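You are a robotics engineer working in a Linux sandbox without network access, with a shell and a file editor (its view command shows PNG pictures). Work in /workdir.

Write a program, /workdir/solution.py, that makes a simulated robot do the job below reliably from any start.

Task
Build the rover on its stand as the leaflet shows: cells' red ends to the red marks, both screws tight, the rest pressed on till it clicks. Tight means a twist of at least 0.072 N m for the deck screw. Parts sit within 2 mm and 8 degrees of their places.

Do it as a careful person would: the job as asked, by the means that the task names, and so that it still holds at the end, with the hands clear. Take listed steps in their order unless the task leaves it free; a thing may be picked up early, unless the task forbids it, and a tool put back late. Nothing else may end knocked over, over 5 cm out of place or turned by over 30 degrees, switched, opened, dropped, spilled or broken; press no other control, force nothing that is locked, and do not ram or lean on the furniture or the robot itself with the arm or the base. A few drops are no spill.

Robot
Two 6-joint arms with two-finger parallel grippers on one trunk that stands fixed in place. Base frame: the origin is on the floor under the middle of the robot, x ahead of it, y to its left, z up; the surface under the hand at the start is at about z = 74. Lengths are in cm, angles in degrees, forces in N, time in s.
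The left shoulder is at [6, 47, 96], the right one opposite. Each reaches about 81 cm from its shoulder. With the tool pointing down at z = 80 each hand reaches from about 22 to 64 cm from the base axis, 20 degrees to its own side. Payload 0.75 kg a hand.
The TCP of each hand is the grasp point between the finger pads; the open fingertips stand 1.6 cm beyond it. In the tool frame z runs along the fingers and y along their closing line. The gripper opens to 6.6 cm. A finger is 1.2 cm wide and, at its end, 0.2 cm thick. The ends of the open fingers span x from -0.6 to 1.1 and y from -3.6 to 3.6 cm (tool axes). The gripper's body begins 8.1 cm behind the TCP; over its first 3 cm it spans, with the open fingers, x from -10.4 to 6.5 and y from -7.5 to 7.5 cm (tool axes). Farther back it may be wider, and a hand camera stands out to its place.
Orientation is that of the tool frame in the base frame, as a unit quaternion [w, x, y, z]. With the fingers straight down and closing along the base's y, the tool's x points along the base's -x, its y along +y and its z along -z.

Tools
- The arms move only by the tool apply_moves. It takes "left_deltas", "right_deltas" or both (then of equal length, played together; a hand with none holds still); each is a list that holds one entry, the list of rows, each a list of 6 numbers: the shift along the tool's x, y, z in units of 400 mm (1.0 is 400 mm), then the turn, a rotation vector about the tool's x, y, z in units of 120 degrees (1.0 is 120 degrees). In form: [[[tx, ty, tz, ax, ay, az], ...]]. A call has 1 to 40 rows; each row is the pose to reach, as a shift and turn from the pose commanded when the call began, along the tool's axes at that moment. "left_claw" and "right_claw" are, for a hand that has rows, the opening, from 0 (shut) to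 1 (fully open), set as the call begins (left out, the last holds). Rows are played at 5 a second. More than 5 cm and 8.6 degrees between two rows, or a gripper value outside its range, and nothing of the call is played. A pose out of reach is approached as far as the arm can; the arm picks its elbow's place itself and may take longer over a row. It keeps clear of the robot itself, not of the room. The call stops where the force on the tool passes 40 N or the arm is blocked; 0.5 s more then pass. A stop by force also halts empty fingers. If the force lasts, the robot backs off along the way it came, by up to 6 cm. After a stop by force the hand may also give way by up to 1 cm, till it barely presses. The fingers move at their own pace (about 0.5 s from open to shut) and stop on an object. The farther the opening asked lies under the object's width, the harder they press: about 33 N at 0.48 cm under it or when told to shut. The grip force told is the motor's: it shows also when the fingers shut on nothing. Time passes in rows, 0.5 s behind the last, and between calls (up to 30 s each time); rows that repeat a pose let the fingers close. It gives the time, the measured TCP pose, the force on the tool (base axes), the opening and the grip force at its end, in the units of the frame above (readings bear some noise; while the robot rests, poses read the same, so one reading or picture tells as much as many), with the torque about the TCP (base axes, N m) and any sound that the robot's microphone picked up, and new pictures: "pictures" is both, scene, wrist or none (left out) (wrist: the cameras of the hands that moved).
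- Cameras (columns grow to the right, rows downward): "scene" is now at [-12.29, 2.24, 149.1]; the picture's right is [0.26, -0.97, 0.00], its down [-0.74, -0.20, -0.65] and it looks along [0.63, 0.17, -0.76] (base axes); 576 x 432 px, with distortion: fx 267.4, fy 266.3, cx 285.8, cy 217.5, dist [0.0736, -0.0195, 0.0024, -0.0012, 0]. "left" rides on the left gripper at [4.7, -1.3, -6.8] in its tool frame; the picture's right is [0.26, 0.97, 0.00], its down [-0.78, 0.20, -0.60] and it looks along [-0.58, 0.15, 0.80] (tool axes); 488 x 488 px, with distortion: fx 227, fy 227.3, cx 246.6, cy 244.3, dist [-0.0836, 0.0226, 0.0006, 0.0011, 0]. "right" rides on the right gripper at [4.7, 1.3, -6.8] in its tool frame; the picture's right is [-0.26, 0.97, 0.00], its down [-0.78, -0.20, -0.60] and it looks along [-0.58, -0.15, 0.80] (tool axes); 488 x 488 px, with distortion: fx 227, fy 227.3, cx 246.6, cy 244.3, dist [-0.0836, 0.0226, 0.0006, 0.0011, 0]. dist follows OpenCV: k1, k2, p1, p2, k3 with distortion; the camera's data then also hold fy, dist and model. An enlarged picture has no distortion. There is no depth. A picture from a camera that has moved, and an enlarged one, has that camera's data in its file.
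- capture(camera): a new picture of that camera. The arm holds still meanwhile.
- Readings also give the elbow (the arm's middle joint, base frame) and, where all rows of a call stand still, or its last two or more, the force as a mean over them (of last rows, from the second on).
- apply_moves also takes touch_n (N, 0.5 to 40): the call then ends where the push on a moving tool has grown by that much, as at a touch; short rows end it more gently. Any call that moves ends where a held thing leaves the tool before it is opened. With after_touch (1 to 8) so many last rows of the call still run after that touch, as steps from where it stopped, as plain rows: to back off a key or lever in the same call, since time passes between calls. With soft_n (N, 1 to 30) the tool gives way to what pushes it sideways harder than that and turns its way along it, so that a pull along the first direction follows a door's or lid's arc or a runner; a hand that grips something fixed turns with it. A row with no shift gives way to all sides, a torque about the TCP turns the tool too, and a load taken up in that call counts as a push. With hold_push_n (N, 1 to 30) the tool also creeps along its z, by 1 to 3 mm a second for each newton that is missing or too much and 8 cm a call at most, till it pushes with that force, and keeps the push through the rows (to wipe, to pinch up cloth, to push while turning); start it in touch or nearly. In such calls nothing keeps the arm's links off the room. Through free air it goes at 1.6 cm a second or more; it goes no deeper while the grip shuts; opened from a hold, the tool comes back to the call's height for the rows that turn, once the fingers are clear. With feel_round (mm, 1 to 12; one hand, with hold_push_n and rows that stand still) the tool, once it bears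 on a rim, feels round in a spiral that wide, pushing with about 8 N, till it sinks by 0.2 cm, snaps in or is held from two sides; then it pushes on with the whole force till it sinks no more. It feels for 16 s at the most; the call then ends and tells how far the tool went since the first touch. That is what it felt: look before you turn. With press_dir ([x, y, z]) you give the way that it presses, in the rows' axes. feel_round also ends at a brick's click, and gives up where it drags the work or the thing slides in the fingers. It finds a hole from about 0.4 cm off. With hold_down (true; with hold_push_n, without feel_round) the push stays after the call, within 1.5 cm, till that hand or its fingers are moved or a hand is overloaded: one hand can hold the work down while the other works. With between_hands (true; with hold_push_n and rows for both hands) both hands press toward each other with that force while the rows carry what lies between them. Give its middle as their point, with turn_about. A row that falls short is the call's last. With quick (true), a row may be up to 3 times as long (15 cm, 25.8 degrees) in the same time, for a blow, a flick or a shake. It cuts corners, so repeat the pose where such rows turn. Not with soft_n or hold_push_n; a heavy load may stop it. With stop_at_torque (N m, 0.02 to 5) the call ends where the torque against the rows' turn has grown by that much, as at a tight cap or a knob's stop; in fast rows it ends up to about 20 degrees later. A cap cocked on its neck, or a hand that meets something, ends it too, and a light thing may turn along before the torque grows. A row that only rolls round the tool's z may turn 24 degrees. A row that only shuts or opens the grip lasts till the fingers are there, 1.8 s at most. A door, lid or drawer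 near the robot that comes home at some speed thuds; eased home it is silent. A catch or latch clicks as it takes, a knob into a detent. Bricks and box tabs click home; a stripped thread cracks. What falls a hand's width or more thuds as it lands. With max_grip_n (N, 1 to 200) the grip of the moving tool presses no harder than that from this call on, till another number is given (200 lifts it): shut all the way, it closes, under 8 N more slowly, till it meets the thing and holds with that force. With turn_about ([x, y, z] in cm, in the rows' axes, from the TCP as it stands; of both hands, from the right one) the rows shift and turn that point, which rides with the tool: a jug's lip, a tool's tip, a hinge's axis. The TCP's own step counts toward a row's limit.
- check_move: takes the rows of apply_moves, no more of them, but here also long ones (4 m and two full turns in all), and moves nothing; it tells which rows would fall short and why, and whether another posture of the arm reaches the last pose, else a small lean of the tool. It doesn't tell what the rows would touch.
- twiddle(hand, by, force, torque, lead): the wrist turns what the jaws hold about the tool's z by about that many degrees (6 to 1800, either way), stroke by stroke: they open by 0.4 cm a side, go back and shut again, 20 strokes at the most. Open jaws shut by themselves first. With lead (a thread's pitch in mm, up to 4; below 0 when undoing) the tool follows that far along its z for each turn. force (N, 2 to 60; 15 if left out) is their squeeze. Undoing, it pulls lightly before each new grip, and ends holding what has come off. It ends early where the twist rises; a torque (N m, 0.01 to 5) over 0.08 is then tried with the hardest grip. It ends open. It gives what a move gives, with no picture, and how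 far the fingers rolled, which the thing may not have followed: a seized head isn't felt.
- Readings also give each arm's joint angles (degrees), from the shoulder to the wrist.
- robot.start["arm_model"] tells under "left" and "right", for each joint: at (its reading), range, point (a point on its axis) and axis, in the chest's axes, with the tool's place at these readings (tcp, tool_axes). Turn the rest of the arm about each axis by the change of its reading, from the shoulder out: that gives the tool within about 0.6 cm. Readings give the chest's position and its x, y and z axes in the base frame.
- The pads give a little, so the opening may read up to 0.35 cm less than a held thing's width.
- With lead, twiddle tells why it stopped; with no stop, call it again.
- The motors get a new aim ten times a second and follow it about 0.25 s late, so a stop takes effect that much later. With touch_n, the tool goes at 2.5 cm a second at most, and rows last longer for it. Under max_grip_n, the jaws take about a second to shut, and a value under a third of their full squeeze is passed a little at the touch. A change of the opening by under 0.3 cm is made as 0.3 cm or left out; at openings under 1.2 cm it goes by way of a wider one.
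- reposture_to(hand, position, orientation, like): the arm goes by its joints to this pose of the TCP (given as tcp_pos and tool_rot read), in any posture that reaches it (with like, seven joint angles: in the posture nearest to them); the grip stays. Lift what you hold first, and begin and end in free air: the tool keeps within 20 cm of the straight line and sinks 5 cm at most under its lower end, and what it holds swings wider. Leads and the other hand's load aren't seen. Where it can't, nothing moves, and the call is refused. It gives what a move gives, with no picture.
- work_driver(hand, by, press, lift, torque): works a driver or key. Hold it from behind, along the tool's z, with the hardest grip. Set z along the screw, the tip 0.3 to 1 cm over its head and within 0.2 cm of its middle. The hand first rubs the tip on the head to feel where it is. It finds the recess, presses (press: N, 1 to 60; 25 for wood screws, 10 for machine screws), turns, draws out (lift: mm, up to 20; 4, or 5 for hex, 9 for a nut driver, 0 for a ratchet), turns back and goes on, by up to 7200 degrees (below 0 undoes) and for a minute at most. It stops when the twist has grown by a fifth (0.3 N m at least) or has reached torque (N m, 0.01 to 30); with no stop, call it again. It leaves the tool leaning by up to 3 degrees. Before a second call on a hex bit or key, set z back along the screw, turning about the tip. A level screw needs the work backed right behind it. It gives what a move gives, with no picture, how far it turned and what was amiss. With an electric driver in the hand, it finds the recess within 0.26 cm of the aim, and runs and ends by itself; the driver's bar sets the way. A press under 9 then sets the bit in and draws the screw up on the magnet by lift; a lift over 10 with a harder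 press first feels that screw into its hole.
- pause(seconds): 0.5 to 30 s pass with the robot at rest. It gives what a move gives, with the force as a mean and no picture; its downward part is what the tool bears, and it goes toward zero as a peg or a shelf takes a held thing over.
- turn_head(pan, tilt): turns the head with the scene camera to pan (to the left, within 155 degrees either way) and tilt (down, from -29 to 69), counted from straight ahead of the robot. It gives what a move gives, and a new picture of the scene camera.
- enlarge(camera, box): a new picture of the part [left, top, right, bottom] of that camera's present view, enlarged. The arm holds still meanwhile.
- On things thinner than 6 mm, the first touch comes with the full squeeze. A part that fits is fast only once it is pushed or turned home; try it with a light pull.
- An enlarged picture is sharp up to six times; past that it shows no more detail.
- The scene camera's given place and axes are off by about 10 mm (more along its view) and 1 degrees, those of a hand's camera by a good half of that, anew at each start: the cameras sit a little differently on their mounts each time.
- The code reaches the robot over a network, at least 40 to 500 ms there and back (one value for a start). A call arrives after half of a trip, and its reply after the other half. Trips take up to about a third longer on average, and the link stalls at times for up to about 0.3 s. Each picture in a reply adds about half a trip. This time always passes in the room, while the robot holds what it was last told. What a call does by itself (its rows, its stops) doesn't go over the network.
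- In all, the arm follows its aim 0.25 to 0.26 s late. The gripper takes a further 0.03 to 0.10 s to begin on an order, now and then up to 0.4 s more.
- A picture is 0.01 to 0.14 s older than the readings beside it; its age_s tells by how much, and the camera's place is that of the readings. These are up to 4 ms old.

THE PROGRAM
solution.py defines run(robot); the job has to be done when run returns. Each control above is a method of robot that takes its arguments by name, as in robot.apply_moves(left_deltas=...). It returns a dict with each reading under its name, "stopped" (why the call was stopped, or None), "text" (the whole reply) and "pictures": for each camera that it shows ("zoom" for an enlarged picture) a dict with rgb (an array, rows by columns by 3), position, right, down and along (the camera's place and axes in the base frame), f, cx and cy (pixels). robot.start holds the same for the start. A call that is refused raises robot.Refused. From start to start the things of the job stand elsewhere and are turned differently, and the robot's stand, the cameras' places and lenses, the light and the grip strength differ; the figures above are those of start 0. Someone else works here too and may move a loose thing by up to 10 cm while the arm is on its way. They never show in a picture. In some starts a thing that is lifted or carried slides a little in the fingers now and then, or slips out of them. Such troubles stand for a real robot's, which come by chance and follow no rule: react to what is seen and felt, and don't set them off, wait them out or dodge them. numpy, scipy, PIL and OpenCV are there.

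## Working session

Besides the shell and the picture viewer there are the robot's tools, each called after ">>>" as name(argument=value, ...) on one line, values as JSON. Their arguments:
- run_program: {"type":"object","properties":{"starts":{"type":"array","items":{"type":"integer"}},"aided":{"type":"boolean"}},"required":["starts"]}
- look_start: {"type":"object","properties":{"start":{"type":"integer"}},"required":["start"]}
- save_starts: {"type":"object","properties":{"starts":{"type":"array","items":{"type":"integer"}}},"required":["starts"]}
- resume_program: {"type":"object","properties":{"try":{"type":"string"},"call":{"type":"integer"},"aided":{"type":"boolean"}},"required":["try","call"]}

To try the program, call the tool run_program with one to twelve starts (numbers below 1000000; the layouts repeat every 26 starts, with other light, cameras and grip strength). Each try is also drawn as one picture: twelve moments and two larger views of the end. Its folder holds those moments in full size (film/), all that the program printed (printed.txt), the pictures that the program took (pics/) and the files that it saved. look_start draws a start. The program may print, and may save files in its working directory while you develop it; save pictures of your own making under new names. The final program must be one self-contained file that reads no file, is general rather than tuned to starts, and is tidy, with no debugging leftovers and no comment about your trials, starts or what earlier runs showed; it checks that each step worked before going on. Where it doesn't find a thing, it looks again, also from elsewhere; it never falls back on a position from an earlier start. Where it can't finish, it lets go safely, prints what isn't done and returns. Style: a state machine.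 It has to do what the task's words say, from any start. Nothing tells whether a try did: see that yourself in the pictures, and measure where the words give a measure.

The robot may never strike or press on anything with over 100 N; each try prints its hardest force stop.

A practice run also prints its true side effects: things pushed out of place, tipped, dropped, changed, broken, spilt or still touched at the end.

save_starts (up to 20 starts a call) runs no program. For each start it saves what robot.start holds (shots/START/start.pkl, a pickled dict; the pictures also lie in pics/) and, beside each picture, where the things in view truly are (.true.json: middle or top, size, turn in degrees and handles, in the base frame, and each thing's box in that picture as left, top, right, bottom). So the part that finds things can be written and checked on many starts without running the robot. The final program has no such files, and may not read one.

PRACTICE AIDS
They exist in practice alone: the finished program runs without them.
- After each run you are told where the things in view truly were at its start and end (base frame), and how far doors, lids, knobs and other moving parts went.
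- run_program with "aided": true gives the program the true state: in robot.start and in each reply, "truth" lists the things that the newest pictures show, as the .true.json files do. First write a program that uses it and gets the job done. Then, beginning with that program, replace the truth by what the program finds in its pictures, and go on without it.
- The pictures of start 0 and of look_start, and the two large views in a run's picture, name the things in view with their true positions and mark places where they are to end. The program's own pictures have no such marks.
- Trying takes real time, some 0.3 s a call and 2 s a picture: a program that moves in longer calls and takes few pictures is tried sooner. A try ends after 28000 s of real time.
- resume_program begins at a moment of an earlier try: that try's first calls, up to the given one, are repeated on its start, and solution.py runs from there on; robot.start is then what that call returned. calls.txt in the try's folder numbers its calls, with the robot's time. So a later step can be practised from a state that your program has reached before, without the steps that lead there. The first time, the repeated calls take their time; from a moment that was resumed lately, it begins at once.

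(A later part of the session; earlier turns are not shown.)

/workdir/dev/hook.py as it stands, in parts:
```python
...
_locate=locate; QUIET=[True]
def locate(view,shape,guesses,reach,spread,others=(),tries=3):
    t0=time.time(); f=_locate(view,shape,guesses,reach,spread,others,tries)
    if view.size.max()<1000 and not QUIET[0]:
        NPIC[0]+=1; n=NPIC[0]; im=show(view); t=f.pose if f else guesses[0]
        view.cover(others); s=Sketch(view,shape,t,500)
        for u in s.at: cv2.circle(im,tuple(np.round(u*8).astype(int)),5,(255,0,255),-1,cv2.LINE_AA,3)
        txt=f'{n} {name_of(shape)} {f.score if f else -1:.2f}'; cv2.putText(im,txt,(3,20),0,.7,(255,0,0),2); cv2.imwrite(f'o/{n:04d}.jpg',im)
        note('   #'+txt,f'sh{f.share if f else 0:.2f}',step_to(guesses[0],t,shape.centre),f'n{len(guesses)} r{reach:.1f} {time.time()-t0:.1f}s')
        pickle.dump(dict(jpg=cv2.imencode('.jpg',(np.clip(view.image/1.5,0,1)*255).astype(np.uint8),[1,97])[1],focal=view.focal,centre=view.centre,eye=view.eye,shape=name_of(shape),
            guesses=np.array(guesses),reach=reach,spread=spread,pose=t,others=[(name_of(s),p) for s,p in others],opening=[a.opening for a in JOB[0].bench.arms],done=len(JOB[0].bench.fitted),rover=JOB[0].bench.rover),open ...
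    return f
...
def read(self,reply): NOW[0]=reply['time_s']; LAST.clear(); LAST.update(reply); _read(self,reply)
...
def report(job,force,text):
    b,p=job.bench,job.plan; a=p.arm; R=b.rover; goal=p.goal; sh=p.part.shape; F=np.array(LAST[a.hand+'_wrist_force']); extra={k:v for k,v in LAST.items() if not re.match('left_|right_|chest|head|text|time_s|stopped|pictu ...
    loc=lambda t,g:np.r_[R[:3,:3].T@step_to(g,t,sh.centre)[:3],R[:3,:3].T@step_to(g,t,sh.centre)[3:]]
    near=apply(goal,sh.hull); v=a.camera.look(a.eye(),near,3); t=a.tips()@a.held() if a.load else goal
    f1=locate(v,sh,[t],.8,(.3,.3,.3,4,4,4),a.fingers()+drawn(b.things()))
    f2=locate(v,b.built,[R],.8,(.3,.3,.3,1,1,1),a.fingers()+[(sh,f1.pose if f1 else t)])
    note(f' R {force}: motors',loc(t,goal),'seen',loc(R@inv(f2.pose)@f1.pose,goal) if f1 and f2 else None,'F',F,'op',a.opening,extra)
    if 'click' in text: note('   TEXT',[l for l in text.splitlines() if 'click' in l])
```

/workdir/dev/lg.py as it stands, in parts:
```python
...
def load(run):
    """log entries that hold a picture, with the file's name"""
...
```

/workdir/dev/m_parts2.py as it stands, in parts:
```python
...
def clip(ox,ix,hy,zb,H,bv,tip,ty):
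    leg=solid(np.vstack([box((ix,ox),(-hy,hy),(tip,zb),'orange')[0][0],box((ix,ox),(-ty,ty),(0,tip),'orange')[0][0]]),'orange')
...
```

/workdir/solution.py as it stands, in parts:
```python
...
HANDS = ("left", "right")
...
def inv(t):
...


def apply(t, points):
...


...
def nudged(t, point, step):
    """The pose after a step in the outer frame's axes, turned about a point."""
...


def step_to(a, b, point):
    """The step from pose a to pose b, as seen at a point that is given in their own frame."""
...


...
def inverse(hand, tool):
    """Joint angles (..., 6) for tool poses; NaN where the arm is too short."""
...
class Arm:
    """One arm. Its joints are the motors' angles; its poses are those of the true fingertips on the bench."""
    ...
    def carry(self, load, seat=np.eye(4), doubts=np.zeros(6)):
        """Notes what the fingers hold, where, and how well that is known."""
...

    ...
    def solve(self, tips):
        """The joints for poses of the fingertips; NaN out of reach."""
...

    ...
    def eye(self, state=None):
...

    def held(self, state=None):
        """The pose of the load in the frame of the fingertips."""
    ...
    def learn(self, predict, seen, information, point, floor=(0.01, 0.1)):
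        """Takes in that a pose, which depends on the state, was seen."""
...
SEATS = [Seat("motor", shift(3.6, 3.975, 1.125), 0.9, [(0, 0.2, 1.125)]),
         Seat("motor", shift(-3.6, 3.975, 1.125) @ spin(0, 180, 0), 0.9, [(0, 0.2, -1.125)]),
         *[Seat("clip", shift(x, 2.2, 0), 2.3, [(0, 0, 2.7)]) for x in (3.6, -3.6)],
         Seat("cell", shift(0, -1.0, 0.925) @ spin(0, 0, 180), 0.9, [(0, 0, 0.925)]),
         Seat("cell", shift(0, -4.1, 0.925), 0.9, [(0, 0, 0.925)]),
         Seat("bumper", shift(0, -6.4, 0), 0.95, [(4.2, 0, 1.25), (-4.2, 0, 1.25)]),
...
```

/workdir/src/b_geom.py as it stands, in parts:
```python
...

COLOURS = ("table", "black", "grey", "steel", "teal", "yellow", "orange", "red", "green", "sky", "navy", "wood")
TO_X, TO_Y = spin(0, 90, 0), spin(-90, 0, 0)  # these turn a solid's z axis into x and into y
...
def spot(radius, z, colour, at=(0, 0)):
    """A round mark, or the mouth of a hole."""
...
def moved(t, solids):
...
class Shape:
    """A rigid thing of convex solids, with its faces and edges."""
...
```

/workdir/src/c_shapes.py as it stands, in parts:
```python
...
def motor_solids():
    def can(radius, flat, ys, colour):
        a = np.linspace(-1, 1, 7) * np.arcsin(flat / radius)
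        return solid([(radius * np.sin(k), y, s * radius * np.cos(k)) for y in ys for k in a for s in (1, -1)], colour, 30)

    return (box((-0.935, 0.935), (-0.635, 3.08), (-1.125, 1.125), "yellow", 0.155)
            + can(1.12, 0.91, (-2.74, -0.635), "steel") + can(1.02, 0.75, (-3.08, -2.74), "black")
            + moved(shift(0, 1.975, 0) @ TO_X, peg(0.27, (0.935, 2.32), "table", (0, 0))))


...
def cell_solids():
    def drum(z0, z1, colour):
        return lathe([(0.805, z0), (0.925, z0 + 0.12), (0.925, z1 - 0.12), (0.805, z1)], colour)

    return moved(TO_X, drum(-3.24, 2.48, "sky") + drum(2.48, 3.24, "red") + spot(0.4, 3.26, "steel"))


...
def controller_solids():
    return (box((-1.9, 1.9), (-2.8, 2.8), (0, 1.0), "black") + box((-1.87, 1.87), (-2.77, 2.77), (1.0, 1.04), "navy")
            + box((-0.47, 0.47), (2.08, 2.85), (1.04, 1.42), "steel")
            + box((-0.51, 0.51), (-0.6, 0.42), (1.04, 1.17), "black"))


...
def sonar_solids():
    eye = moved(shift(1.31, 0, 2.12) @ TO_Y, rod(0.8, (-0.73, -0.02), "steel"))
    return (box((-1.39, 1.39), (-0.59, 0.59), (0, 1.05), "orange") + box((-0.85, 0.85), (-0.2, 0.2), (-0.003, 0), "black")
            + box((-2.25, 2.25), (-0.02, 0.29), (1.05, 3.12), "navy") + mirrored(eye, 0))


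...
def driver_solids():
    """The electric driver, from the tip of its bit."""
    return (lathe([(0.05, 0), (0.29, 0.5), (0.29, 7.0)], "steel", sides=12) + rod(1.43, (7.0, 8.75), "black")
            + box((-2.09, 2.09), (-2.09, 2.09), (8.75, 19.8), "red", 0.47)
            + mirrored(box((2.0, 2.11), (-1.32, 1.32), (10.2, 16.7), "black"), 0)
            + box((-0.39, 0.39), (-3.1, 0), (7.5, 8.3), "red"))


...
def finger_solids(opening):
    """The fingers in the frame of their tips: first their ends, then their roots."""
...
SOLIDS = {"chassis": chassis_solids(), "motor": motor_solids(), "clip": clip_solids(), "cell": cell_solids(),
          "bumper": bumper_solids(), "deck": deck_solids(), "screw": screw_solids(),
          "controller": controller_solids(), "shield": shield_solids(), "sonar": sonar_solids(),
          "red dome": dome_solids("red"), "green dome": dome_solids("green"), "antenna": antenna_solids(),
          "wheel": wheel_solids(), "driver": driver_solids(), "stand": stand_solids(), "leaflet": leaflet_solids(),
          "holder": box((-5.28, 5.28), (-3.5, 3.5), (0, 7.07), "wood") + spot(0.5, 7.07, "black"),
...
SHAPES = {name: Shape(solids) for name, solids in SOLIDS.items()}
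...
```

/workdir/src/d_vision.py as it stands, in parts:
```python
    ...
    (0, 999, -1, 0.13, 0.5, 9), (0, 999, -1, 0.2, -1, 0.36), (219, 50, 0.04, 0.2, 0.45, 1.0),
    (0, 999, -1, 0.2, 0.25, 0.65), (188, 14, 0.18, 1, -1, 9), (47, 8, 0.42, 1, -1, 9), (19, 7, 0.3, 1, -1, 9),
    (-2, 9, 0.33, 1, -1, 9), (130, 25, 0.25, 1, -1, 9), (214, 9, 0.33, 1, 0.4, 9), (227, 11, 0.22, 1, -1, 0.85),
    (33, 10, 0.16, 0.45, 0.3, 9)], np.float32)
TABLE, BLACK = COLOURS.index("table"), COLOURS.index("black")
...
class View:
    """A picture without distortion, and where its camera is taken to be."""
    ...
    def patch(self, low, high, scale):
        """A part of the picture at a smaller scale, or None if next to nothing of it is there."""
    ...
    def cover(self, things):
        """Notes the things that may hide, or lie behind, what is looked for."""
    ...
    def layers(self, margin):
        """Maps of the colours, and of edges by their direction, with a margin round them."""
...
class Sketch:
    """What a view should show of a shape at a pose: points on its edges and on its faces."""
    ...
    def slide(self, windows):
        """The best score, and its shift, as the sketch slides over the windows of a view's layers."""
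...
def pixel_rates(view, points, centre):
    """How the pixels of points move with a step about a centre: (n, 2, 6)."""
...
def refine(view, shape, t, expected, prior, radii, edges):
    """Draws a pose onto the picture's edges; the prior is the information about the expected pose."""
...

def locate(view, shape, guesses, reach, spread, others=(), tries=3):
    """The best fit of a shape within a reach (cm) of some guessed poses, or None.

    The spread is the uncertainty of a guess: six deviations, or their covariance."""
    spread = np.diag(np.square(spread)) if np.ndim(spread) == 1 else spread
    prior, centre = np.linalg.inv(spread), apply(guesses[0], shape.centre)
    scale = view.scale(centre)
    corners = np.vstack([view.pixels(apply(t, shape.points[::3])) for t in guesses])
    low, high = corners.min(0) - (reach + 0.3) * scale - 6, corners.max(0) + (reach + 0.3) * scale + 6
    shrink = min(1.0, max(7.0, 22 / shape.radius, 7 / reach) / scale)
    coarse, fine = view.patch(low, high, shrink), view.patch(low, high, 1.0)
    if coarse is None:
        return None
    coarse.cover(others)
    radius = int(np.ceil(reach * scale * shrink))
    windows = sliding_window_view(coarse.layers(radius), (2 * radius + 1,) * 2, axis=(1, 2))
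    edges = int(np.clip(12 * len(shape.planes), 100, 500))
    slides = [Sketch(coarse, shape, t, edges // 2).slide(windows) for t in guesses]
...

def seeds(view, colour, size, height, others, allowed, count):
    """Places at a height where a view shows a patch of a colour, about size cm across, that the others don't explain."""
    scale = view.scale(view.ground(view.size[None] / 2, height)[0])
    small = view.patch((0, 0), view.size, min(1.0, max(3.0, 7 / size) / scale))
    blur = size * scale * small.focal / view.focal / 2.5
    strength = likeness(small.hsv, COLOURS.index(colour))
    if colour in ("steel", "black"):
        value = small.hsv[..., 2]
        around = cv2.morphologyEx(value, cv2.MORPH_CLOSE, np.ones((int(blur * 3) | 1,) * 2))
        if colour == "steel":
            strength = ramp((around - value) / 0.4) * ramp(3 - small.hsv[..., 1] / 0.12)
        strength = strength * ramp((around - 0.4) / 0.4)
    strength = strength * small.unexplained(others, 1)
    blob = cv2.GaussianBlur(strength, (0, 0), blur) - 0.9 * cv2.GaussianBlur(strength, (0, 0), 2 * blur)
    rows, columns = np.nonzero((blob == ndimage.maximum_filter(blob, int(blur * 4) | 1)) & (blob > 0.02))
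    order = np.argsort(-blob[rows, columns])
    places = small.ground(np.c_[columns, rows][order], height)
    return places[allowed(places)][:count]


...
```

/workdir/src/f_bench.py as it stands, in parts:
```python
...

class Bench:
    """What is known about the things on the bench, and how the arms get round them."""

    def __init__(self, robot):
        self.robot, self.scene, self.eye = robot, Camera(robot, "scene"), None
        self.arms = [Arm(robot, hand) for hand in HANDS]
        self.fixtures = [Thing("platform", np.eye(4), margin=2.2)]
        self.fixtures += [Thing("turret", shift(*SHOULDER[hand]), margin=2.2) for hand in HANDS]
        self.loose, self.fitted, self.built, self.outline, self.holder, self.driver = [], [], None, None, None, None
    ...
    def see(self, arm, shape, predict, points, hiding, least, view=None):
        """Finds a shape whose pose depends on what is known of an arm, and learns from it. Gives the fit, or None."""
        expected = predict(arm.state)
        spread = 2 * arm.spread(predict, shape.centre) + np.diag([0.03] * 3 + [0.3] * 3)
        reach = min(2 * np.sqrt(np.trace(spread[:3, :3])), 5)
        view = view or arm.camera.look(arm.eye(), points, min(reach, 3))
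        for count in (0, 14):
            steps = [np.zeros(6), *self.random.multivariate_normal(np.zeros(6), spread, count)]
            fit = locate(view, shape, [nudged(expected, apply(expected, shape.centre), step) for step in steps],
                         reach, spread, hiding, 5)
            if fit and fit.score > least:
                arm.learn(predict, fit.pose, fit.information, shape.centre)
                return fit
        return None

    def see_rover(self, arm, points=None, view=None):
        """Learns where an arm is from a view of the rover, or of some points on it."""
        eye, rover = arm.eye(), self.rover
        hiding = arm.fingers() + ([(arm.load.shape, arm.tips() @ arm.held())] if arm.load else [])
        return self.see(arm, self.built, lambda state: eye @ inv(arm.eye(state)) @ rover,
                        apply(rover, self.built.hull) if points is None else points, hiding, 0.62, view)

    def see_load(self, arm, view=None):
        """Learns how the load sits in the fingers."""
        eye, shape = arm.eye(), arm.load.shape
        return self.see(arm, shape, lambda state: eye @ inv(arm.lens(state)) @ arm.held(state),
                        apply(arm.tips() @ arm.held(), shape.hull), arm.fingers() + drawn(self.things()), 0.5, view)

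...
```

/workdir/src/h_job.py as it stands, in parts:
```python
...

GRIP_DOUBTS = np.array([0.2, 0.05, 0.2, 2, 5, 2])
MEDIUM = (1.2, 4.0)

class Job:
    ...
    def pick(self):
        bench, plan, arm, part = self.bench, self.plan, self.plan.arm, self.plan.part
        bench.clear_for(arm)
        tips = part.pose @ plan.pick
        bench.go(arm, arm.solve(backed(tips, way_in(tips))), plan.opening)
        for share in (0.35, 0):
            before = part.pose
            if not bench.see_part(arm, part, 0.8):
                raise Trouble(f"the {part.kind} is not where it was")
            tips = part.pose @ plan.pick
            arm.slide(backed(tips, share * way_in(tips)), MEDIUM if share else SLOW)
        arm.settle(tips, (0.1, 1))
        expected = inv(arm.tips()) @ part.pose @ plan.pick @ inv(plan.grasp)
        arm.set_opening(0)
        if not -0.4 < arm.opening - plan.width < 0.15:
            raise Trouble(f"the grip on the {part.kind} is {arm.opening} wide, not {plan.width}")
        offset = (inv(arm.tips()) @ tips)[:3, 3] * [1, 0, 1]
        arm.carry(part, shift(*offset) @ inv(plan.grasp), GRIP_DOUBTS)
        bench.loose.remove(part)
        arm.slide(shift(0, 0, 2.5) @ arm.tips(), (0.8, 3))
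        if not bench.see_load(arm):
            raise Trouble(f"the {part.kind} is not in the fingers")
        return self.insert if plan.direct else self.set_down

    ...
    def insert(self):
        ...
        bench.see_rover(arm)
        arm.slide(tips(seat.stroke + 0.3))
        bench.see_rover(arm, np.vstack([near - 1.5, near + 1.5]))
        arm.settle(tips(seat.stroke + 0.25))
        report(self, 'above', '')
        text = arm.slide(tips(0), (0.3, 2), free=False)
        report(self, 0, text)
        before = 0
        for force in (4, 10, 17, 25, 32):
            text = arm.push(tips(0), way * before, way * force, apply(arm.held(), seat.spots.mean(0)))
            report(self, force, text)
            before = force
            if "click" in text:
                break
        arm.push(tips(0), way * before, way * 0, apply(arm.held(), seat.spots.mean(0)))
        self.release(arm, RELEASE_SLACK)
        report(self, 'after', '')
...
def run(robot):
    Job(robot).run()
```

>>> run_program(starts=[1])

```text
start 1: the program ran to its end; ended at 211 s after 155 calls; force stops 1, the hardest at 40 N; side effects: rover motor0 is still touched; picture: runs/013_start1/film.png
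truly, at the start (base frame, cm): gear motor middle [42.9, 7.2, 75.1], turned 180.0 degrees; gear motor middle [42.9, -19.2, 75.1], turned 180.0 degrees; battery cell middle [49.7, 15.2, 74.9], turned 76.0 degrees; battery cell middle [38.5, 2.5, 74.9], turned -10.0 degrees; rover deck middle [40.0, -30.5, 75.7], turned -86.0 degrees; motor clip middle [39.2, 24.5, 74.6], turned 27.0 degrees; motor clip middle [65.1, -34.2, 74.6], turned -132.0 degrees; front bumper middle [59.1, 13.8, 74.8], turned -174.0 degrees; deck screw middle [38.0, -17.8, 74.3], turned -51.0 degrees; deck screw middle [58.1, -10.5, 74.3], turned 23.0 degrees; rover controller middle [43.4, 32.3, 74.8], turned -165.0 degrees; motor shield middle [62.4, 21.8, 74.9], turned -99.0 degrees; sonar sensor middle [60.2, 30.2, 74.7], turned 34.0 degrees; lamp dome middle [49.6, -22.3, 74.6], turned 150.0 degrees; lamp dome middle [60.9, -4.4, 74.6], turned 162.0 degrees; rover antenna middle [45.3, 2.5, 74.6], turned 33.0 degrees
truly, at the end (base frame, cm): gear motor middle [51.4, -1.9, 78.1], turned 179.0 degrees; gear motor middle [51.3, -10.4, 77.9], turned 179.0 degrees; battery cell middle [49.7, 15.2, 74.9], turned 76.0 degrees; battery cell middle [38.5, 2.5, 74.9], turned -10.0 degrees; rover deck middle [40.0, -30.5, 75.7], turned -86.0 degrees; motor clip middle [39.2, 24.5, 74.6], turned 27.0 degrees; motor clip middle [65.1, -34.2, 74.6], turned -132.0 degrees; front bumper middle [59.1, 13.8, 74.8], turned -174.0 degrees; deck screw middle [58.1, -10.5, 74.3], turned 23.0 degrees; rover controller middle [43.4, 32.3, 74.8], turned -165.0 degrees; motor shield middle [62.4, 21.8, 74.9], turned -99.0 degrees; sonar sensor middle [60.2, 30.2, 74.7], turned 34.0 degrees; lamp dome middle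 [60.9, -4.4, 74.6], turned 162.0 degrees; rover antenna middle [45.3, 2.5, 74.6], turned 33.0 degrees; rover wheel middle [56.6, 6.7, 77.0], turned 180.0 degrees; rover wheel middle [56.8, -18.7, 77.0], turned 180.0 degrees
insert: the right arm was stopped: stopped in row 3 (right hand): the force on the tool passed its limit at 40 N (the readings are from after the stop); the commanded pose is now the measured one
```

```bash
cd /workdir && cat > dev/n.sh <<'E'
#!/bin/bash
# n.sh RUN [from-pattern] : notes without the picture lines
f=$(ls -d /workdir/runs/$1*|head -1)/notes.txt; sed -E 's/ +/ /g; s/\[ /[/g; s/ \]/]/g; s/([0-9])\. /\1 /g; s/\b0\./\./g' $f | if [ -z "$2" ]; then grep -v '^ #'; else sed -n "/$2/,\$p"; fi
E
cat > dev/o.py <<'E'
# o.py RUN size cols n1 n2 a-b ... : sheet of overlay pictures
import sys,glob,cv2,numpy as np
d=sorted(glob.glob(f'/workdir/runs/{sys.argv[1]}*'))[0]; size,cols=int(sys.argv[2]),int(sys.argv[3]); ns=[]
for a in sys.argv[4:]:
    p=[int(x) for x in a.split('-')]; ns+=list(range(p[0],p[-1]+1))
ims=[cv2.imread(f'{d}/o/{n:04d}.jpg') for n in ns]; ims=[cv2.resize(i,(size,size),interpolation=cv2.INTER_AREA) for i in ims if i is not None]
ims+=[ims[0]*0]*(-len(ims)%cols); cv2.imwrite('/workdir/v/a.png',np.vstack([np.hstack(ims[k:k+cols]) for k in range(0,len(ims),cols)]))
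E
chmod +x dev/n.sh; dev/n.sh 013 calib | cut -c1-230
```

```text
calibrate t9 w18 motor
 #1 fingers .86 sh0.59 [.22 .67 -.14 .43 .22 -.02] n1 r1.0 .0s
 #2 fingers .92 sh0.56 [.02 -0 -.04 .31 .11 .08] n1 r1.0 .0s
 #3 fingers .88 sh0.52 [-.02 -.01 .03 0 .06 -.06] n1 r1.0 .0s
 #4 built .88 sh1.00 [.37 .99 -.75 2.08 .11 -2.21] n1 r5.0 .1s
 #5 built .80 sh1.00 [.02 .09 -.15 -.32 .13 .04] n1 r1.1 .1s
 #6 built .85 sh1.00 [-.04 -.03 -.01 -.15 .08 -.17] n1 r0.7 .1s
 #7 built .80 sh1.00 [-0 -.06 -0 .03 0 .08] n1 r0.7 .1s
 #8 built .80 sh1.00 [.03 -0 .03 -.04 -.21 .13] n1 r0.6 .1s
 #9 built .86 sh1.00 [-.05 .02 -.02 .06 -.08 .03] n1 r0.6 .1s
 #10 cell .91 sh1.00 [.11 -.23 -.33 -.11 1.36 -.67] n25 r2.5 .1s
 #11 antenna .69 sh1.00 [.1 -.07 -.04 -1.54 -4.07 -2.96] n49 r2.5 .1s
 #12 motor .68 sh1.00 [-.11 -.06 .13 -.04 -.16 -.42] n73 r2.5 .2s
 #13 wheel .83 sh0.82 [-.55 -.11 .55 .36 2.96 -.55] n97 r2.5 .3s
 #14 cell .91 sh1.00 [-.08 -.08 -.03 .3 1.9 1.57] n25 r2.5 .1s
 #15 bumper .92 sh1.00 [-.11 -.07 .11 -.22 -.43 .09] n145 r2.5 .2s
 #16 clip .88 sh1.00 [-.1 -.05 .13 -3.22 -1.99 .02] n97 r2.5 .1s
 #17 controller .63 sh1.00 [-.11 0 -.02 -1.04 -2.41 -.64] n97 r2.5 .2s
 #18 sonar .72 sh1.00 [-.16 -.08 -.09 6.17 2.87 .69] n73 r2.5 .1s
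 #19 shield .75 sh1.00 [-.24 .01 .23 .92 -1.1 179.64] n73 r2.5 .3s
 #20 fingers .61 sh0.56 [-.2 -.89 .78 -.62 -.17 1.51] n1 r1.0 .0s
 #21 fingers .74 sh0.56 [-.09 .2 .34 -.19 -.96 .02] n1 r1.0 .0s
 #22 fingers .76 sh0.54 [-.11 .22 .36 .42 -.01 -1.] n1 r1.0 .0s
 #23 built .80 sh1.00 [-.39 -.3 -.2 -.95 1.8 1.37] n1 r5.0 .2s
 #24 built .78 sh1.00 [.02 -.27 -.26 -.91 .34 .01] n1 r1.5 .1s
 #25 built .75 sh1.00 [.06 -.06 .36 -.14 -.75 -.68] n1 r0.7 .1s
 #26 built .81 sh0.95 [.09 -.18 -.01 -.15 .09 -.04] n1 r0.6 .1s
 #27 built .78 sh0.89 [.17 -.06 -0 .24 .39 .15] n1 r0.6 .1s
 #28 built .80 sh0.98 [-.1 .07 0 .67 -.01 .01] n1 r0.6 .1s
 #29 motor .77 sh1.00 [-.18 .12 .15 .21 .88 .53] n73 r2.5 .2s
 #30 screw .55 sh1.00 [.11 -.47 .58 -.19 -3.05 -3.94] n49 r2.5 .2s
 #31 wheel .73 sh0.93 [-.32 .08 .23 -.07 5.04 .68] n97 r2.5 .3s
 #32 green dome .81 sh1.00 [-.19 .51 -.51 -.58 -.15 -1.24] n49 r2.5 .2s
 #33 screw -1.00 sh0.00 [0 0 0 0 0 .] n49 r2.5 .0s
 #34 deck .82 sh0.99 [.06 0 .08 1.71 -7.04 .15] n73 r2.5 .2s
 #35 screw -1.00 sh0.00 [0 0 0 0 0 .] n49 r2.5 .0s
 #36 screw -1.00 sh0.00 [0 0 0 0 0 .] n49 r2.5 .1s
 #37 screw .62 sh1.00 [-.09 .08 .16 -.12 -.27 .] n49 r2.5 .2s
 #38 red dome .85 sh1.00 [-.28 .16 .08 .25 -.25 -2.82] n49 r2.5 .2s
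 #39 clip .92 sh1.00 [-.3 .17 .2 .24 .12 .51] n97 r2.5 .1s
choose t129 w80 motor
pick t129 w80 motor right cost .0 direct True tilt 10>10 w1.87 at [42.6 -19.44 75.12]
 #40 motor .71 sh1.00 [.07 -.16 .22 .03 .87 -.5] n1 r0.8 .0s
 #41 motor .71 sh1.00 [.03 -.01 .19 -.02 .81 .08] n1 r0.8 .0s
 #42 motor .74 sh0.71 [-0 -.09 .18 .13 .38 -.85] n1 r1.0 .0s
insert t148 w87 motor
 #43 motor .58 sh0.68 [.02 -.01 .04 -.48 -.1 -.05] n1 r0.6 .0s
 #44 built .90 sh0.43 [.07 -.06 .04 .11 .23 -.01] n1 r0.7 .1s
 #45 built .87 sh0.25 [-.03 0 0 .07 .06 .01] n1 r0.6 .1s
 #46 motor .55 sh0.69 [.01 -.01 .03 -.55 .01 .09] n1 r0.8 .0s
 #47 built .89 sh0.30 [-.01 .02 -.03 .05 .1 .08] n1 r0.8 .1s
 R above: motors [-.04 -.08 1.17 -.03 .04 -.09] seen [-.01 -.07 1.23 .07 -.57 -.08] F [12.4 10.9 -3.4] op 1.74 {"right joints allow a turn about the tool's z of": [310.0, -30.0]}
 #48 motor .56 sh0.62 [.01 -0 .02 .12 -.08 .09] n1 r0.8 .0s
 #49 built .87 sh0.32 [.04 -.05 .02 -0 .08 -.61] n1 r0.8 .1s
 R 0: motors [.09 .01 .01 -.16 -.06 -.11] seen [0 .02 .01 -0 .06 .59] F [-4.9 -2.1 2.4] op 1.74 {"right joints allow a turn about the tool's z of": [310.0, -30.0]}
 #50 motor .56 sh0.63 [.01 -0 .02 -.07 -.04 .15] n1 r0.8 .0s
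 #51 built .87 sh0.33 [-.02 -.04 .02 .02 .26 -.56] n1 r0.8 .1s
 R 4: motors [.07 -.06 -.05 -.3 .12 -.19] seen [-.01 .01 -.03 .01 .02 .52] F [6.4 4.9 9.5] op 1.74 {"right joints allow a turn about the tool's z of": [310.0, -30.0]}
 #52 motor .57 sh0.62 [.01 -0 .02 .25 -.06 .09] n1 r0.8 .0s
 #53 built .89 sh0.33 [-.01 -.06 .04 .1 .58 -.64] n1 r0.8 .1s
 R 10: motors [.1 -.07 -.06 -.6 .58 -.45] seen [0 .01 -.03 .04 .73 .28] F [11.1 8.4 15.] op 1.74 {"right joints allow a turn about the tool's z of": [310.0, -30.0]}
 #54 motor .58 sh0.62 [.01 -0 .02 -.26 .04 .17] n1 r0.8 .0s
 #55 built .88 sh0.33 [.04 -.09 .05 .04 1 -.91] n1 r0.8 .1s
 R 17: motors [.17 -.05 -.08 -.96 1 -.9] seen [.03 0 -.04 -.01 .7 .17] F [15.6 8.7 19.3] op 1.74 {"right joints allow a turn about the tool's z of": [310.0, -30.0]}
 #56 motor .59 sh0.62 [.03 -.01 .05 -.95 -.48 .51] n1 r0.8 .1s
 #57 built .88 sh0.34 [.04 -.12 .08 .09 1.21 -1.12] n1 r0.8 .1s
 R 25: motors [.22 -.09 -.1 -1.78 1.92 -1.56] seen [.04 -0 -.04 -.1 .86 .08] F [18.9 10.4 25.7] op 1.74 {"right joints allow a turn about the tool's z of": [310.0, -30.0]}
 #58 motor .61 sh0.62 [.05 -.02 .08 -1.95 -.87 .83] n1 r0.8 .1s
 #59 built .89 sh0.35 [.04 -.14 .08 .1 1.28 -1.1] n1 r0.8 .1s
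 R 32: motors [.23 -.12 -.13 -2.25 2.48 -1.86] seen [.05 -.01 -.04 -.1 .42 .06] F [19.6 8.6 31.] op 1.76 {"right joints allow a turn about the tool's z of": [310.0, -30.0]}
 #60 motor .58 sh0.69 [0 -.02 -.06 -.99 .62 -.38] n1 r0.8 .0s
 #61 built .88 sh0.38 [-.05 -.02 -.01 .05 .05 -.45] n1 r0.8 .1s
 R after: motors [0 0 0 0 0 .] seen [-.02 .09 -.04 -.58 -1.05 .07] F [-1.5 -1 -5.1] op 2.33 {"right joints allow a turn about the tool's z of": [310.0, -30.0]}
choose t179 w104 motor
pick t179 w104 motor right cost 4.2 direct True tilt 30>30 w1.87 at [42.55 6.73 75.12]
 #62 motor .74 sh1.00 [-.04 .06 .19 .29 .59 .16] n1 r0.8 .0s
 #63 motor .76 sh1.00 [-.01 -.02 .17 .18 .62 .13] n1 r0.8 .0s
 #64 motor .72 sh0.68 [-.05 -.1 .15 -2.14 4.56 2.14] n1 r1.0 .0s
insert t192 w109 motor
 #65 motor .66 sh0.66 [-0 -.01 .01 -.43 .13 -.01] n1 r0.6 .1s
 #66 built .66 sh0.29 [-.06 -.08 -.23 -.01 -1.39 -.01] n1 r0.7 .1s
 #67 built .79 sh0.09 [-.03 .01 .07 -.23 .15 -.51] n1 r0.6 .1s
 #68 motor .74 sh0.71 [-.03 .01 .02 1.63 -4.24 -1.56] n1 r0.8 .1s
 #69 built .84 sh0.19 [-.02 .01 .02 -.11 -.02 -.1] n1 r0.8 .1s
 R above: motors [-.01 -0 1.16 -.09 .04 -.02] seen [-.02 -.03 1.18 4.14 1.77 -1.48] F [2.9 3.7 -4.] op 1.76 {"right joints allow a turn about the tool's z of": [280.0, -60.0]}
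 #70 motor .74 sh0.70 [-.03 .02 .02 1.89 -4.27 -1.68] n1 r0.8 .1s
 #71 built .80 sh0.19 [-.01 .04 .12 -.19 .05 -.56] n1 r0.8 .1s
 R 0: motors [.01 .04 .36 .03 -.17 .11] seen [-0 -.02 .28 4.35 1.9 -1.02] F [-4.7 -7 3.6] op 1.76 {"right joints allow a turn about the tool's z of": [280.0, -70.0]}
 #72 motor .71 sh0.64 [-.05 .03 .04 2.82 -2.91 -1.15] n1 r0.8 .0s
 #73 built .85 sh0.19 [.04 .01 .06 -.15 .02 -.42] n1 r0.8 .1s
 R 4: motors [.05 .12 .16 -.36 .55 -.29] seen [0 0 .15 2.57 3.52 -1.] F [4.7 2.2 9.6] op 1.76 {"right joints allow a turn about the tool's z of": [280.0, -70.0]}
 #74 motor .71 sh0.63 [-.06 .03 .04 2.53 -2.52 -.42] n1 r0.8 .0s
 #75 built .81 sh0.18 [.02 -.08 .07 -.27 -.02 -.53] n1 r0.8 .1s
 R 10: motors [.18 .12 .1 -1.71 1.8 -1.21] seen [.03 0 .09 .76 4.62 -1.02] F [12.7 5.6 13.3] op 1.76 {"right joints allow a turn about the tool's z of": [280.0, -70.0]}
 #76 motor .70 sh0.63 [-.03 .02 .05 1.36 -3.82 1.08] n1 r0.8 .1s
 #77 built .80 sh0.17 [.02 -.15 .06 -.22 .13 -.49] n1 r0.8 .1s
 R 17: motors [.25 .09 .07 -3.46 3.75 -2.63] seen [.04 0 .09 .4 5.36 -.89] F [21.2 11.7 20.3] op 1.8 {"right joints allow a turn about the tool's z of": [280.0, -70.0]}
 !! Trouble('the right arm was stopped: stopped in row 3 (right hand): the force on the tool passed its limit at 40 N (the readings are from after the stop); the commanded pose is now the measured one')
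recover t211 w121 motor
```

```bash
cd /workdir && python3 dev/o.py 013 400 4 12 41 43 46 64 68 76 30 33 37 17 11; head -c 1500 runs/013_start1/calls.txt; tail -n 3 runs/013_start1/calls.txt | cut -c1-400; ls runs/013_start1
```

```text
1 3.4 s apply_moves
2 4.2 s reposture_to
3 7.8 s apply_moves
4 8.6 s reposture_to
5 9.8 s turn_head
6 9.9 s enlarge
7 10.1 s enlarge
8 10.2 s enlarge
9 10.3 s enlarge
10 10.5 s enlarge
11 10.7 s enlarge
12 10.8 s enlarge
13 10.9 s enlarge
14 11.1 s enlarge
15 11.3 s enlarge
16 11.4 s enlarge
17 11.6 s enlarge
18 11.7 s enlarge
19 22.3 s apply_moves
20 22.4 s enlarge
21 24.3 s apply_moves
22 24.4 s enlarge
23 25.9 s apply_moves
24 26.0 s enlarge
25 27.7 s apply_moves
26 32.4 s apply_moves
27 32.5 s enlarge
28 35.7 s apply_moves
29 35.8 s enlarge
30 39.5 s apply_moves
31 39.6 s enlarge
32 43.8 s apply_moves
33 43.9 s enlarge
34 48.3 s apply_moves
35 48.4 s enlarge
36 51.4 s apply_moves
37 51.6 s enlarge
38 54.6 s apply_moves
39 54.7 s enlarge
40 54.9 s enlarge
41 57.1 s apply_moves
42 57.2 s enlarge
43 59.8 s apply_moves
44 59.9 s enlarge
45 60.3 s enlarge
46 60.6 s enlarge
47 63.1 s apply_moves
48 63.2 s enlarge
49 65.7 s apply_moves
50 65.8 s enlarge
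51 68.9 s apply_moves
52 68.9 s enlarge
53 71.2 s apply_moves
54 71.3 s enlarge
55 76.0 s apply_moves
56 77.4 s apply_moves
57 77.5 s enlarge
58 79.3 s apply_moves
59 79.4 s enlarge
60 80.9 s apply_moves
61 81.0 s enlarge
62 83.3 s apply_moves
63 87.4 s apply_moves
64 87.5 s enlarge
65 91.7 s apply_moves
66 91.8 s enlarge
67 95.0 s apply_moves
68 95.1 s enlarge
69 98.3 s apply_moves
70 98.4 s enlarge
71 101.6 s apply_moves
72 101.7 s enlarge
73 106.3 s apply_moves
74 106.4 s enlarge
75 109.6 s apply_moves
76 109.7 s enlarge
77 11153 209.4 s apply_moves
154 209.5 s enlarge
155 210.8 s apply_moves
calls.txt
film
film.png
notes.txt
o
pics
printed.txt
solution.py
```

View /workdir/v/a.png

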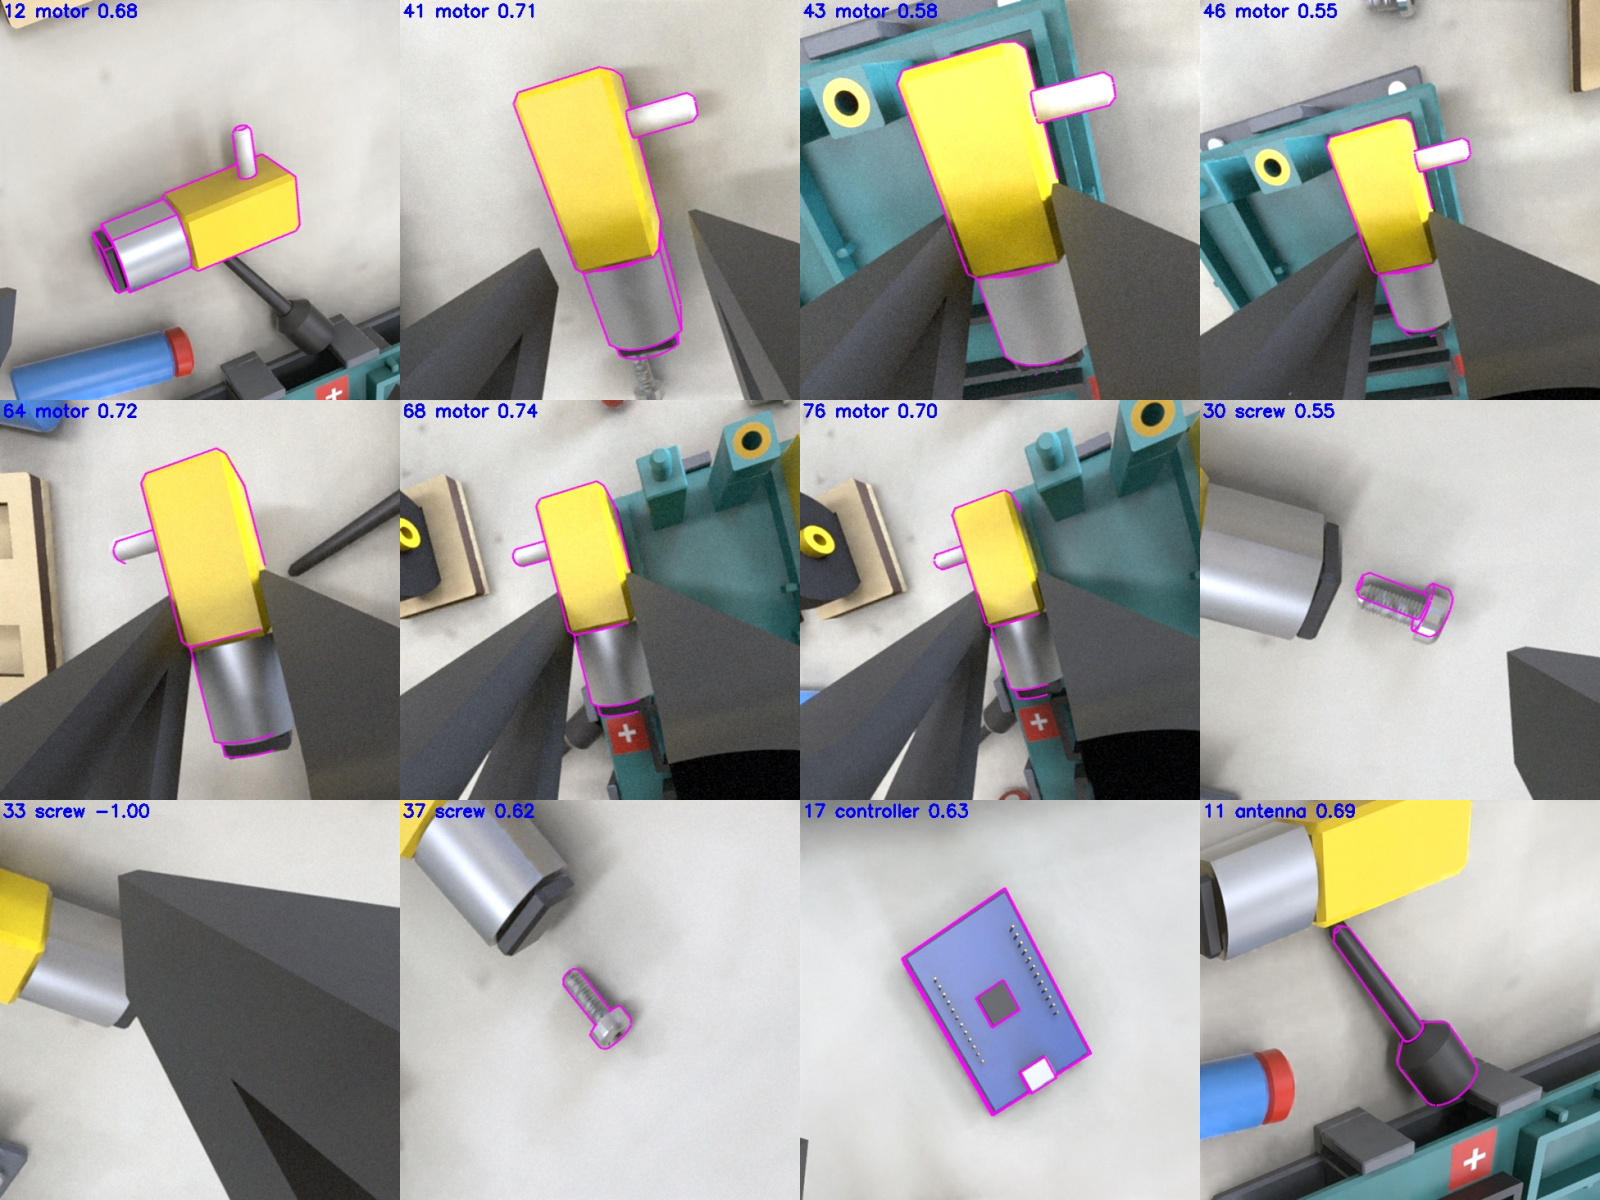

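```bash
cd /workdir && python3 - <<'E'
s=open('src/d_vision.py').read()
old=s[s.index('    shrink = min(1.0, max(7.0'):s.index('def seeds')]
new='''    finest = min(1.0, max(45.0, 90 / shape.radius) / scale)
    shrink = min(finest, max(7.0, 22 / shape.radius, 7 / reach) / scale)
    levels = [view.patch(low, high, size) for size in np.geomspace(shrink, finest, int(np.log2(finest / shrink) + 1.8))]
    if levels[0] is None:
        return None
    coarse = levels[0]
    coarse.cover(others)
    radius = int(np.ceil(reach * scale * shrink))
    windows = sliding_window_view(coarse.layers(radius), (2 * radius + 1,) * 2, axis=(1, 2))
    edges = int(np.clip(12 * len(shape.planes), 100, 500))
    slides = [Sketch(coarse, shape, t, edges // 2).slide(windows) for t in guesses]
    fits = []
    for k in np.argsort([-score for score, _ in slides])[:tries]:
        if slides[k][0] < max(0.25, 0.8 * max(score for score, _ in slides)):
            break
        centre = apply(guesses[k], shape.centre)
        slopes = pixel_rates(coarse, centre[None], centre)[0]
        t = nudged(guesses[k], centre, spread @ slopes.T @ np.linalg.solve(slopes @ spread @ slopes.T, slides[k][1]))
        expected = guesses[0] if sampled else guesses[k]
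        fits.append((refine(coarse, shape, t, expected, prior, (3, 1.5), edges), expected))
    for level in levels[1:]:
        level.cover(others)
        best = max((fit.score for fit, _ in fits if fit), default=0)
        fits = [(refine(level, shape, fit.pose, expected, prior, (3, 1.5), 2 * edges), expected)
                for fit, expected in fits if fit and fit.score > best - 0.1]
    return max((fit for fit, _ in fits if fit), key=lambda fit: fit.score, default=None)


'''
s=s.replace(old,new)
s=s.replace('''others=(), tries=3):
    """The best fit of a shape within a reach (cm) of some guessed poses, or None.

    The spread is the uncertainty of a guess: six deviations, or their covariance."""''','''others=(), tries=3, sampled=False):
    """The best fit of a shape within a reach (cm) of some guessed poses, or None.

    The spread is the uncertainty of a guess: six deviations, or their covariance.
    Sampled guesses are only points to start from: the first is the one that is expected."""''')
s=s.replace('''    (0, 999, -1, 0.2, 0.25, 0.65), (188''','''    (0, 999, -1, 0.2, 0.25, 0.72), (188''')
s=s.replace('''(227, 11, 0.22, 1, -1, 0.85),
    (33, 10, 0.16, 0.45, 0.3, 9)]''','''(227, 11, 0.2, 1, -1, 1.0),
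    (33, 10, 0.16, 0.45, 0.3, 9), (0, 999, -1, 0.24, 0.2, 9)]''')
open('src/d_vision.py','w').write(s)
s=open('src/b_geom.py').read()
s=s.replace('''COLOURS = ("table", "black", "grey", "steel", "teal", "yellow", "orange", "red", "green", "sky", "navy", "wood")''','''COLOURS = ("table", "black", "grey", "steel", "teal", "yellow", "orange", "red", "green", "sky", "navy", "wood", "shiny")''')
open('src/b_geom.py','w').write(s)
s=open('src/c_shapes.py').read()
s=s.replace('(-2.74, -0.635), "steel")','(-2.74, -0.635), "shiny")').replace('(1.04, 1.42), "steel")','(1.04, 1.42), "shiny")').replace('(-0.73, -0.02), "steel")','(-0.73, -0.02), "shiny")').replace('spot(0.4, 3.26, "steel")','spot(0.4, 3.26, "shiny")').replace('(0.29, 7.0)], "steel"','(0.29, 7.0)], "shiny"')
open('src/c_shapes.py','w').write(s)
s=open('src/f_bench.py').read()
old=s[s.index('        for count in (0, 14):'):s.index('    def see_rover')]
new='''        for count, tries in ((6, 3), (24, 8)):
            steps = [np.zeros(6), *self.random.multivariate_normal(np.zeros(6), spread, count)]
            fit = locate(view, shape, [nudged(expected, apply(expected, shape.centre), step) for step in steps],
                         reach, spread, hiding, tries, True)
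            if fit and fit.score > 0.78:
                break
        if not fit or fit.score < least:
            return None
        arm.learn(predict, fit.pose, fit.information, shape.centre, (0.012, 0.05 + 0.6 / shape.radius))
        return fit

'''
s=s.replace(old,new)
s=s.replace('''        eye, shape = arm.eye(), arm.load.shape
''','''        eye, shape = arm.eye(), arm.load.shape
        arm.carry(arm.load, arm.held(), GRIP_DOUBTS)
''')
s=s.replace('''class Bench:''','''GRIP_DOUBTS = np.array([0.15, 0.04, 0.15, 1.5, 4, 1.5])


class Bench:''')
open('src/f_bench.py','w').write(s)
s=open('src/h_job.py').read()
s=s.replace("GRIP_DOUBTS = np.array([0.2, 0.05, 0.2, 2, 5, 2])\n","").replace("@ inv(plan.grasp), GRIP_DOUBTS)","@ inv(plan.grasp))")
s=s.replace("(4, 10, 17, 25, 32):","(4,) if seat.kind == 'motor' else (4, 9, 14, 20, 26):")
open('src/h_job.py','w').write(s)
s=open('dev/hook.py').read()
s=s.replace("others=(),tries=3):\n    t0=time.time(); f=_locate(view,shape,guesses,reach,spread,others,tries)","others=(),tries=3,sampled=False):\n    t0=time.time(); f=_locate(view,shape,guesses,reach,spread,others,tries,sampled)")
s=s.replace("'left_|right_|chest","'left|right|chest").replace("'op',a.opening,extra)","a.opening,extra or '')")
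s+='''
_play=Arm.play; TQ=open('torque.txt','w')
def play(self,aims,opening=None,**o):
    t=_play(self,aims,opening,**o); h=self.hand
    print(HANDS.index(h),*np.r_[inverse(h,self.aim),self.joints,LAST[h+'_wrist_force'],LAST[h+'_torque']].round(3),file=TQ,flush=True); return t
Arm.play=play
'''
open('dev/hook.py','w').write(s)
E
cat > dev/re.py <<'E'
# re-fit saved pictures offline
exec(open('/workdir/dev/s.py').read())
def case(run,n):
    d=pickle.load(open(sorted(glob.glob(f'/workdir/runs/{run}*'))[0]+f'/o/{n:04d}.pkl','rb'))
    v=View(cv2.imdecode(d['jpg'],1).astype(np.float32)/255*1.5,d['focal'],d['centre'],d['eye'])
    built=lambda:Shape(SOLIDS['chassis']+[p for s in SEATS[:d['done']-1] for p in moved(s.pose,SOLIDS[s.kind])])
    others=[];k=0
    for nm,p in d['others']:
        if nm=='fingers':
            op=d['opening'][int(inv(d['eye']@np.eye(4))[1,3]*0+((inv(p)@d['eye'])[1,3]>0))]; others.append((Shape(finger_solids(op)[k%2]),p)); k+=1
        elif nm in SHAPES: others.append((SHAPES[nm],p))
    return v,(SHAPES[d['shape']] if d['shape'] in SHAPES else built()),others,d
if __name__=='__main__':
  for n in sys.argv[2:]:
    v,sh,others,d=case(sys.argv[1],int(n)); t0=time.time(); f=locate(v,sh,list(d['guesses']),d['reach'],d['spread'],others,5)
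    print(n,d['shape'],round(f.score,2) if f else None,step_to(d['guesses'][0],f.pose,sh.centre) if f else '',round(time.time()-t0,2))
E
mv dev/re.py dev/rf.py; python3 dev/rf.py 013 11 12 17 18 30 37 41 42 43 46 64 65 66 68 76; dev/mk.sh hook; sed -i 's/^    Job(robot).run()/    j=Job(robot); j.todo=j.todo[:8]; j.run()/' solution.py
```

```text
11 antenna 0.68 [ 0.15 -0.11 -0.11 -1.67 -3.81 -2.94] 0.15
12 motor 0.71 [-0.11 -0.06  0.14 -0.02 -0.11 -0.46] 0.18
17 controller 0.77 [-0.    0.09 -0.47  1.1   2.31 -0.23] 0.2
18 sonar 0.72 [-0.16 -0.08 -0.08  6.21  2.9   0.66] 0.14
30 screw 0.39 [-0.44  0.55 -0.55 -0.22 -0.65  7.39] 0.2
37 screw 0.57 [-0.1   0.06  0.19  0.2  -0.05 -0.35] 0.18
41 motor 0.68 [ 0.03 -0.    0.18 -0.03  0.85  0.09] 0.05
42 motor 0.68 [-0.   -0.09  0.18  0.17  0.39 -0.84] 0.05
43 motor 0.58 [ 0.02 -0.01  0.04 -0.47 -0.13 -0.06] 0.05
46 motor 0.56 [ 0.01 -0.01  0.03 -0.47 -0.08  0.08] 0.07
64 motor 0.74 [-0.08 -0.09  0.16  0.53  0.3   0.58] 0.05
65 motor 0.62 [-0.03  0.    0.03  1.42 -4.34 -1.53] 0.05
66 built 0.63 [-0.06 -0.07 -0.22  0.09 -1.38 -0.02] 0.08
68 motor 0.72 [-0.03  0.01  0.02  1.66 -4.19 -1.57] 0.05
76 motor 0.7 [-0.03  0.03  0.04  1.36 -3.8   1.06] 0.05
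1919 solution.py
```

>>> run_program(starts=[1])

```text
start 1: the program ran to its end; ended at 307 s after 204 calls; force stops 1, the hardest at 44 N; side effects: rover chassis is still touched; rover motor0 is still touched; picture: runs/014_start1/film.png
truly, at the start (base frame, cm): gear motor middle [42.9, 7.2, 75.1], turned 180.0 degrees; gear motor middle [42.9, -19.2, 75.1], turned 180.0 degrees; battery cell middle [49.7, 15.2, 74.9], turned 76.0 degrees; battery cell middle [38.5, 2.5, 74.9], turned -10.0 degrees; rover deck middle [40.0, -30.5, 75.7], turned -86.0 degrees; motor clip middle [39.2, 24.5, 74.6], turned 27.0 degrees; motor clip middle [65.1, -34.2, 74.6], turned -132.0 degrees; front bumper middle [59.1, 13.8, 74.8], turned -174.0 degrees; deck screw middle [38.0, -17.8, 74.3], turned -51.0 degrees; deck screw middle [58.1, -10.5, 74.3], turned 23.0 degrees; rover controller middle [43.4, 32.3, 74.8], turned -165.0 degrees; motor shield middle [62.4, 21.8, 74.9], turned -99.0 degrees; sonar sensor middle [60.2, 30.2, 74.7], turned 34.0 degrees; lamp dome middle [49.6, -22.3, 74.6], turned 150.0 degrees; lamp dome middle [60.9, -4.4, 74.6], turned 162.0 degrees; rover antenna middle [45.3, 2.5, 74.6], turned 33.0 degrees
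truly, at the end (base frame, cm): gear motor middle [51.5, -1.7, 77.9], turned 180.0 degrees; gear motor middle [51.4, -10.3, 77.9], turned 179.0 degrees; battery cell middle [49.7, 15.2, 74.9], turned 76.0 degrees; battery cell middle [38.5, 2.5, 74.9], turned -10.0 degrees; rover deck middle [40.0, -30.5, 75.7], turned -86.0 degrees; motor clip middle [49.7, -2.4, 78.2], turned 91.0 degrees; motor clip middle [49.6, -9.6, 78.3], turned 89.0 degrees; front bumper middle [59.1, 13.8, 74.8], turned -174.0 degrees; deck screw middle [38.0, -17.8, 74.3], turned -51.0 degrees; deck screw middle [58.1, -10.5, 74.3], turned 23.0 degrees; rover controller middle [43.4, 32.3, 74.8], turned -165.0 degrees; motor shield middle [62.4, 21.8, 74.9], turned -99.0 degrees; sonar sensor middle [60.2, 30.2, 74.7], turned 34.0 degrees; lamp dome middle [49.6, -22.3, 74.6], turned 150.0 degrees; lamp dome middle [60.9, -4.4, 74.6], turned 162.0 degrees; rover antenna middle [45.3, 2.5, 74.6], turned 33.0 degrees
insert: the left arm was stopped: stopped in row 5 (left hand): the force on the tool passed its limit at 44 N (the readings are from after the stop); the commanded pose is now the measured one
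```

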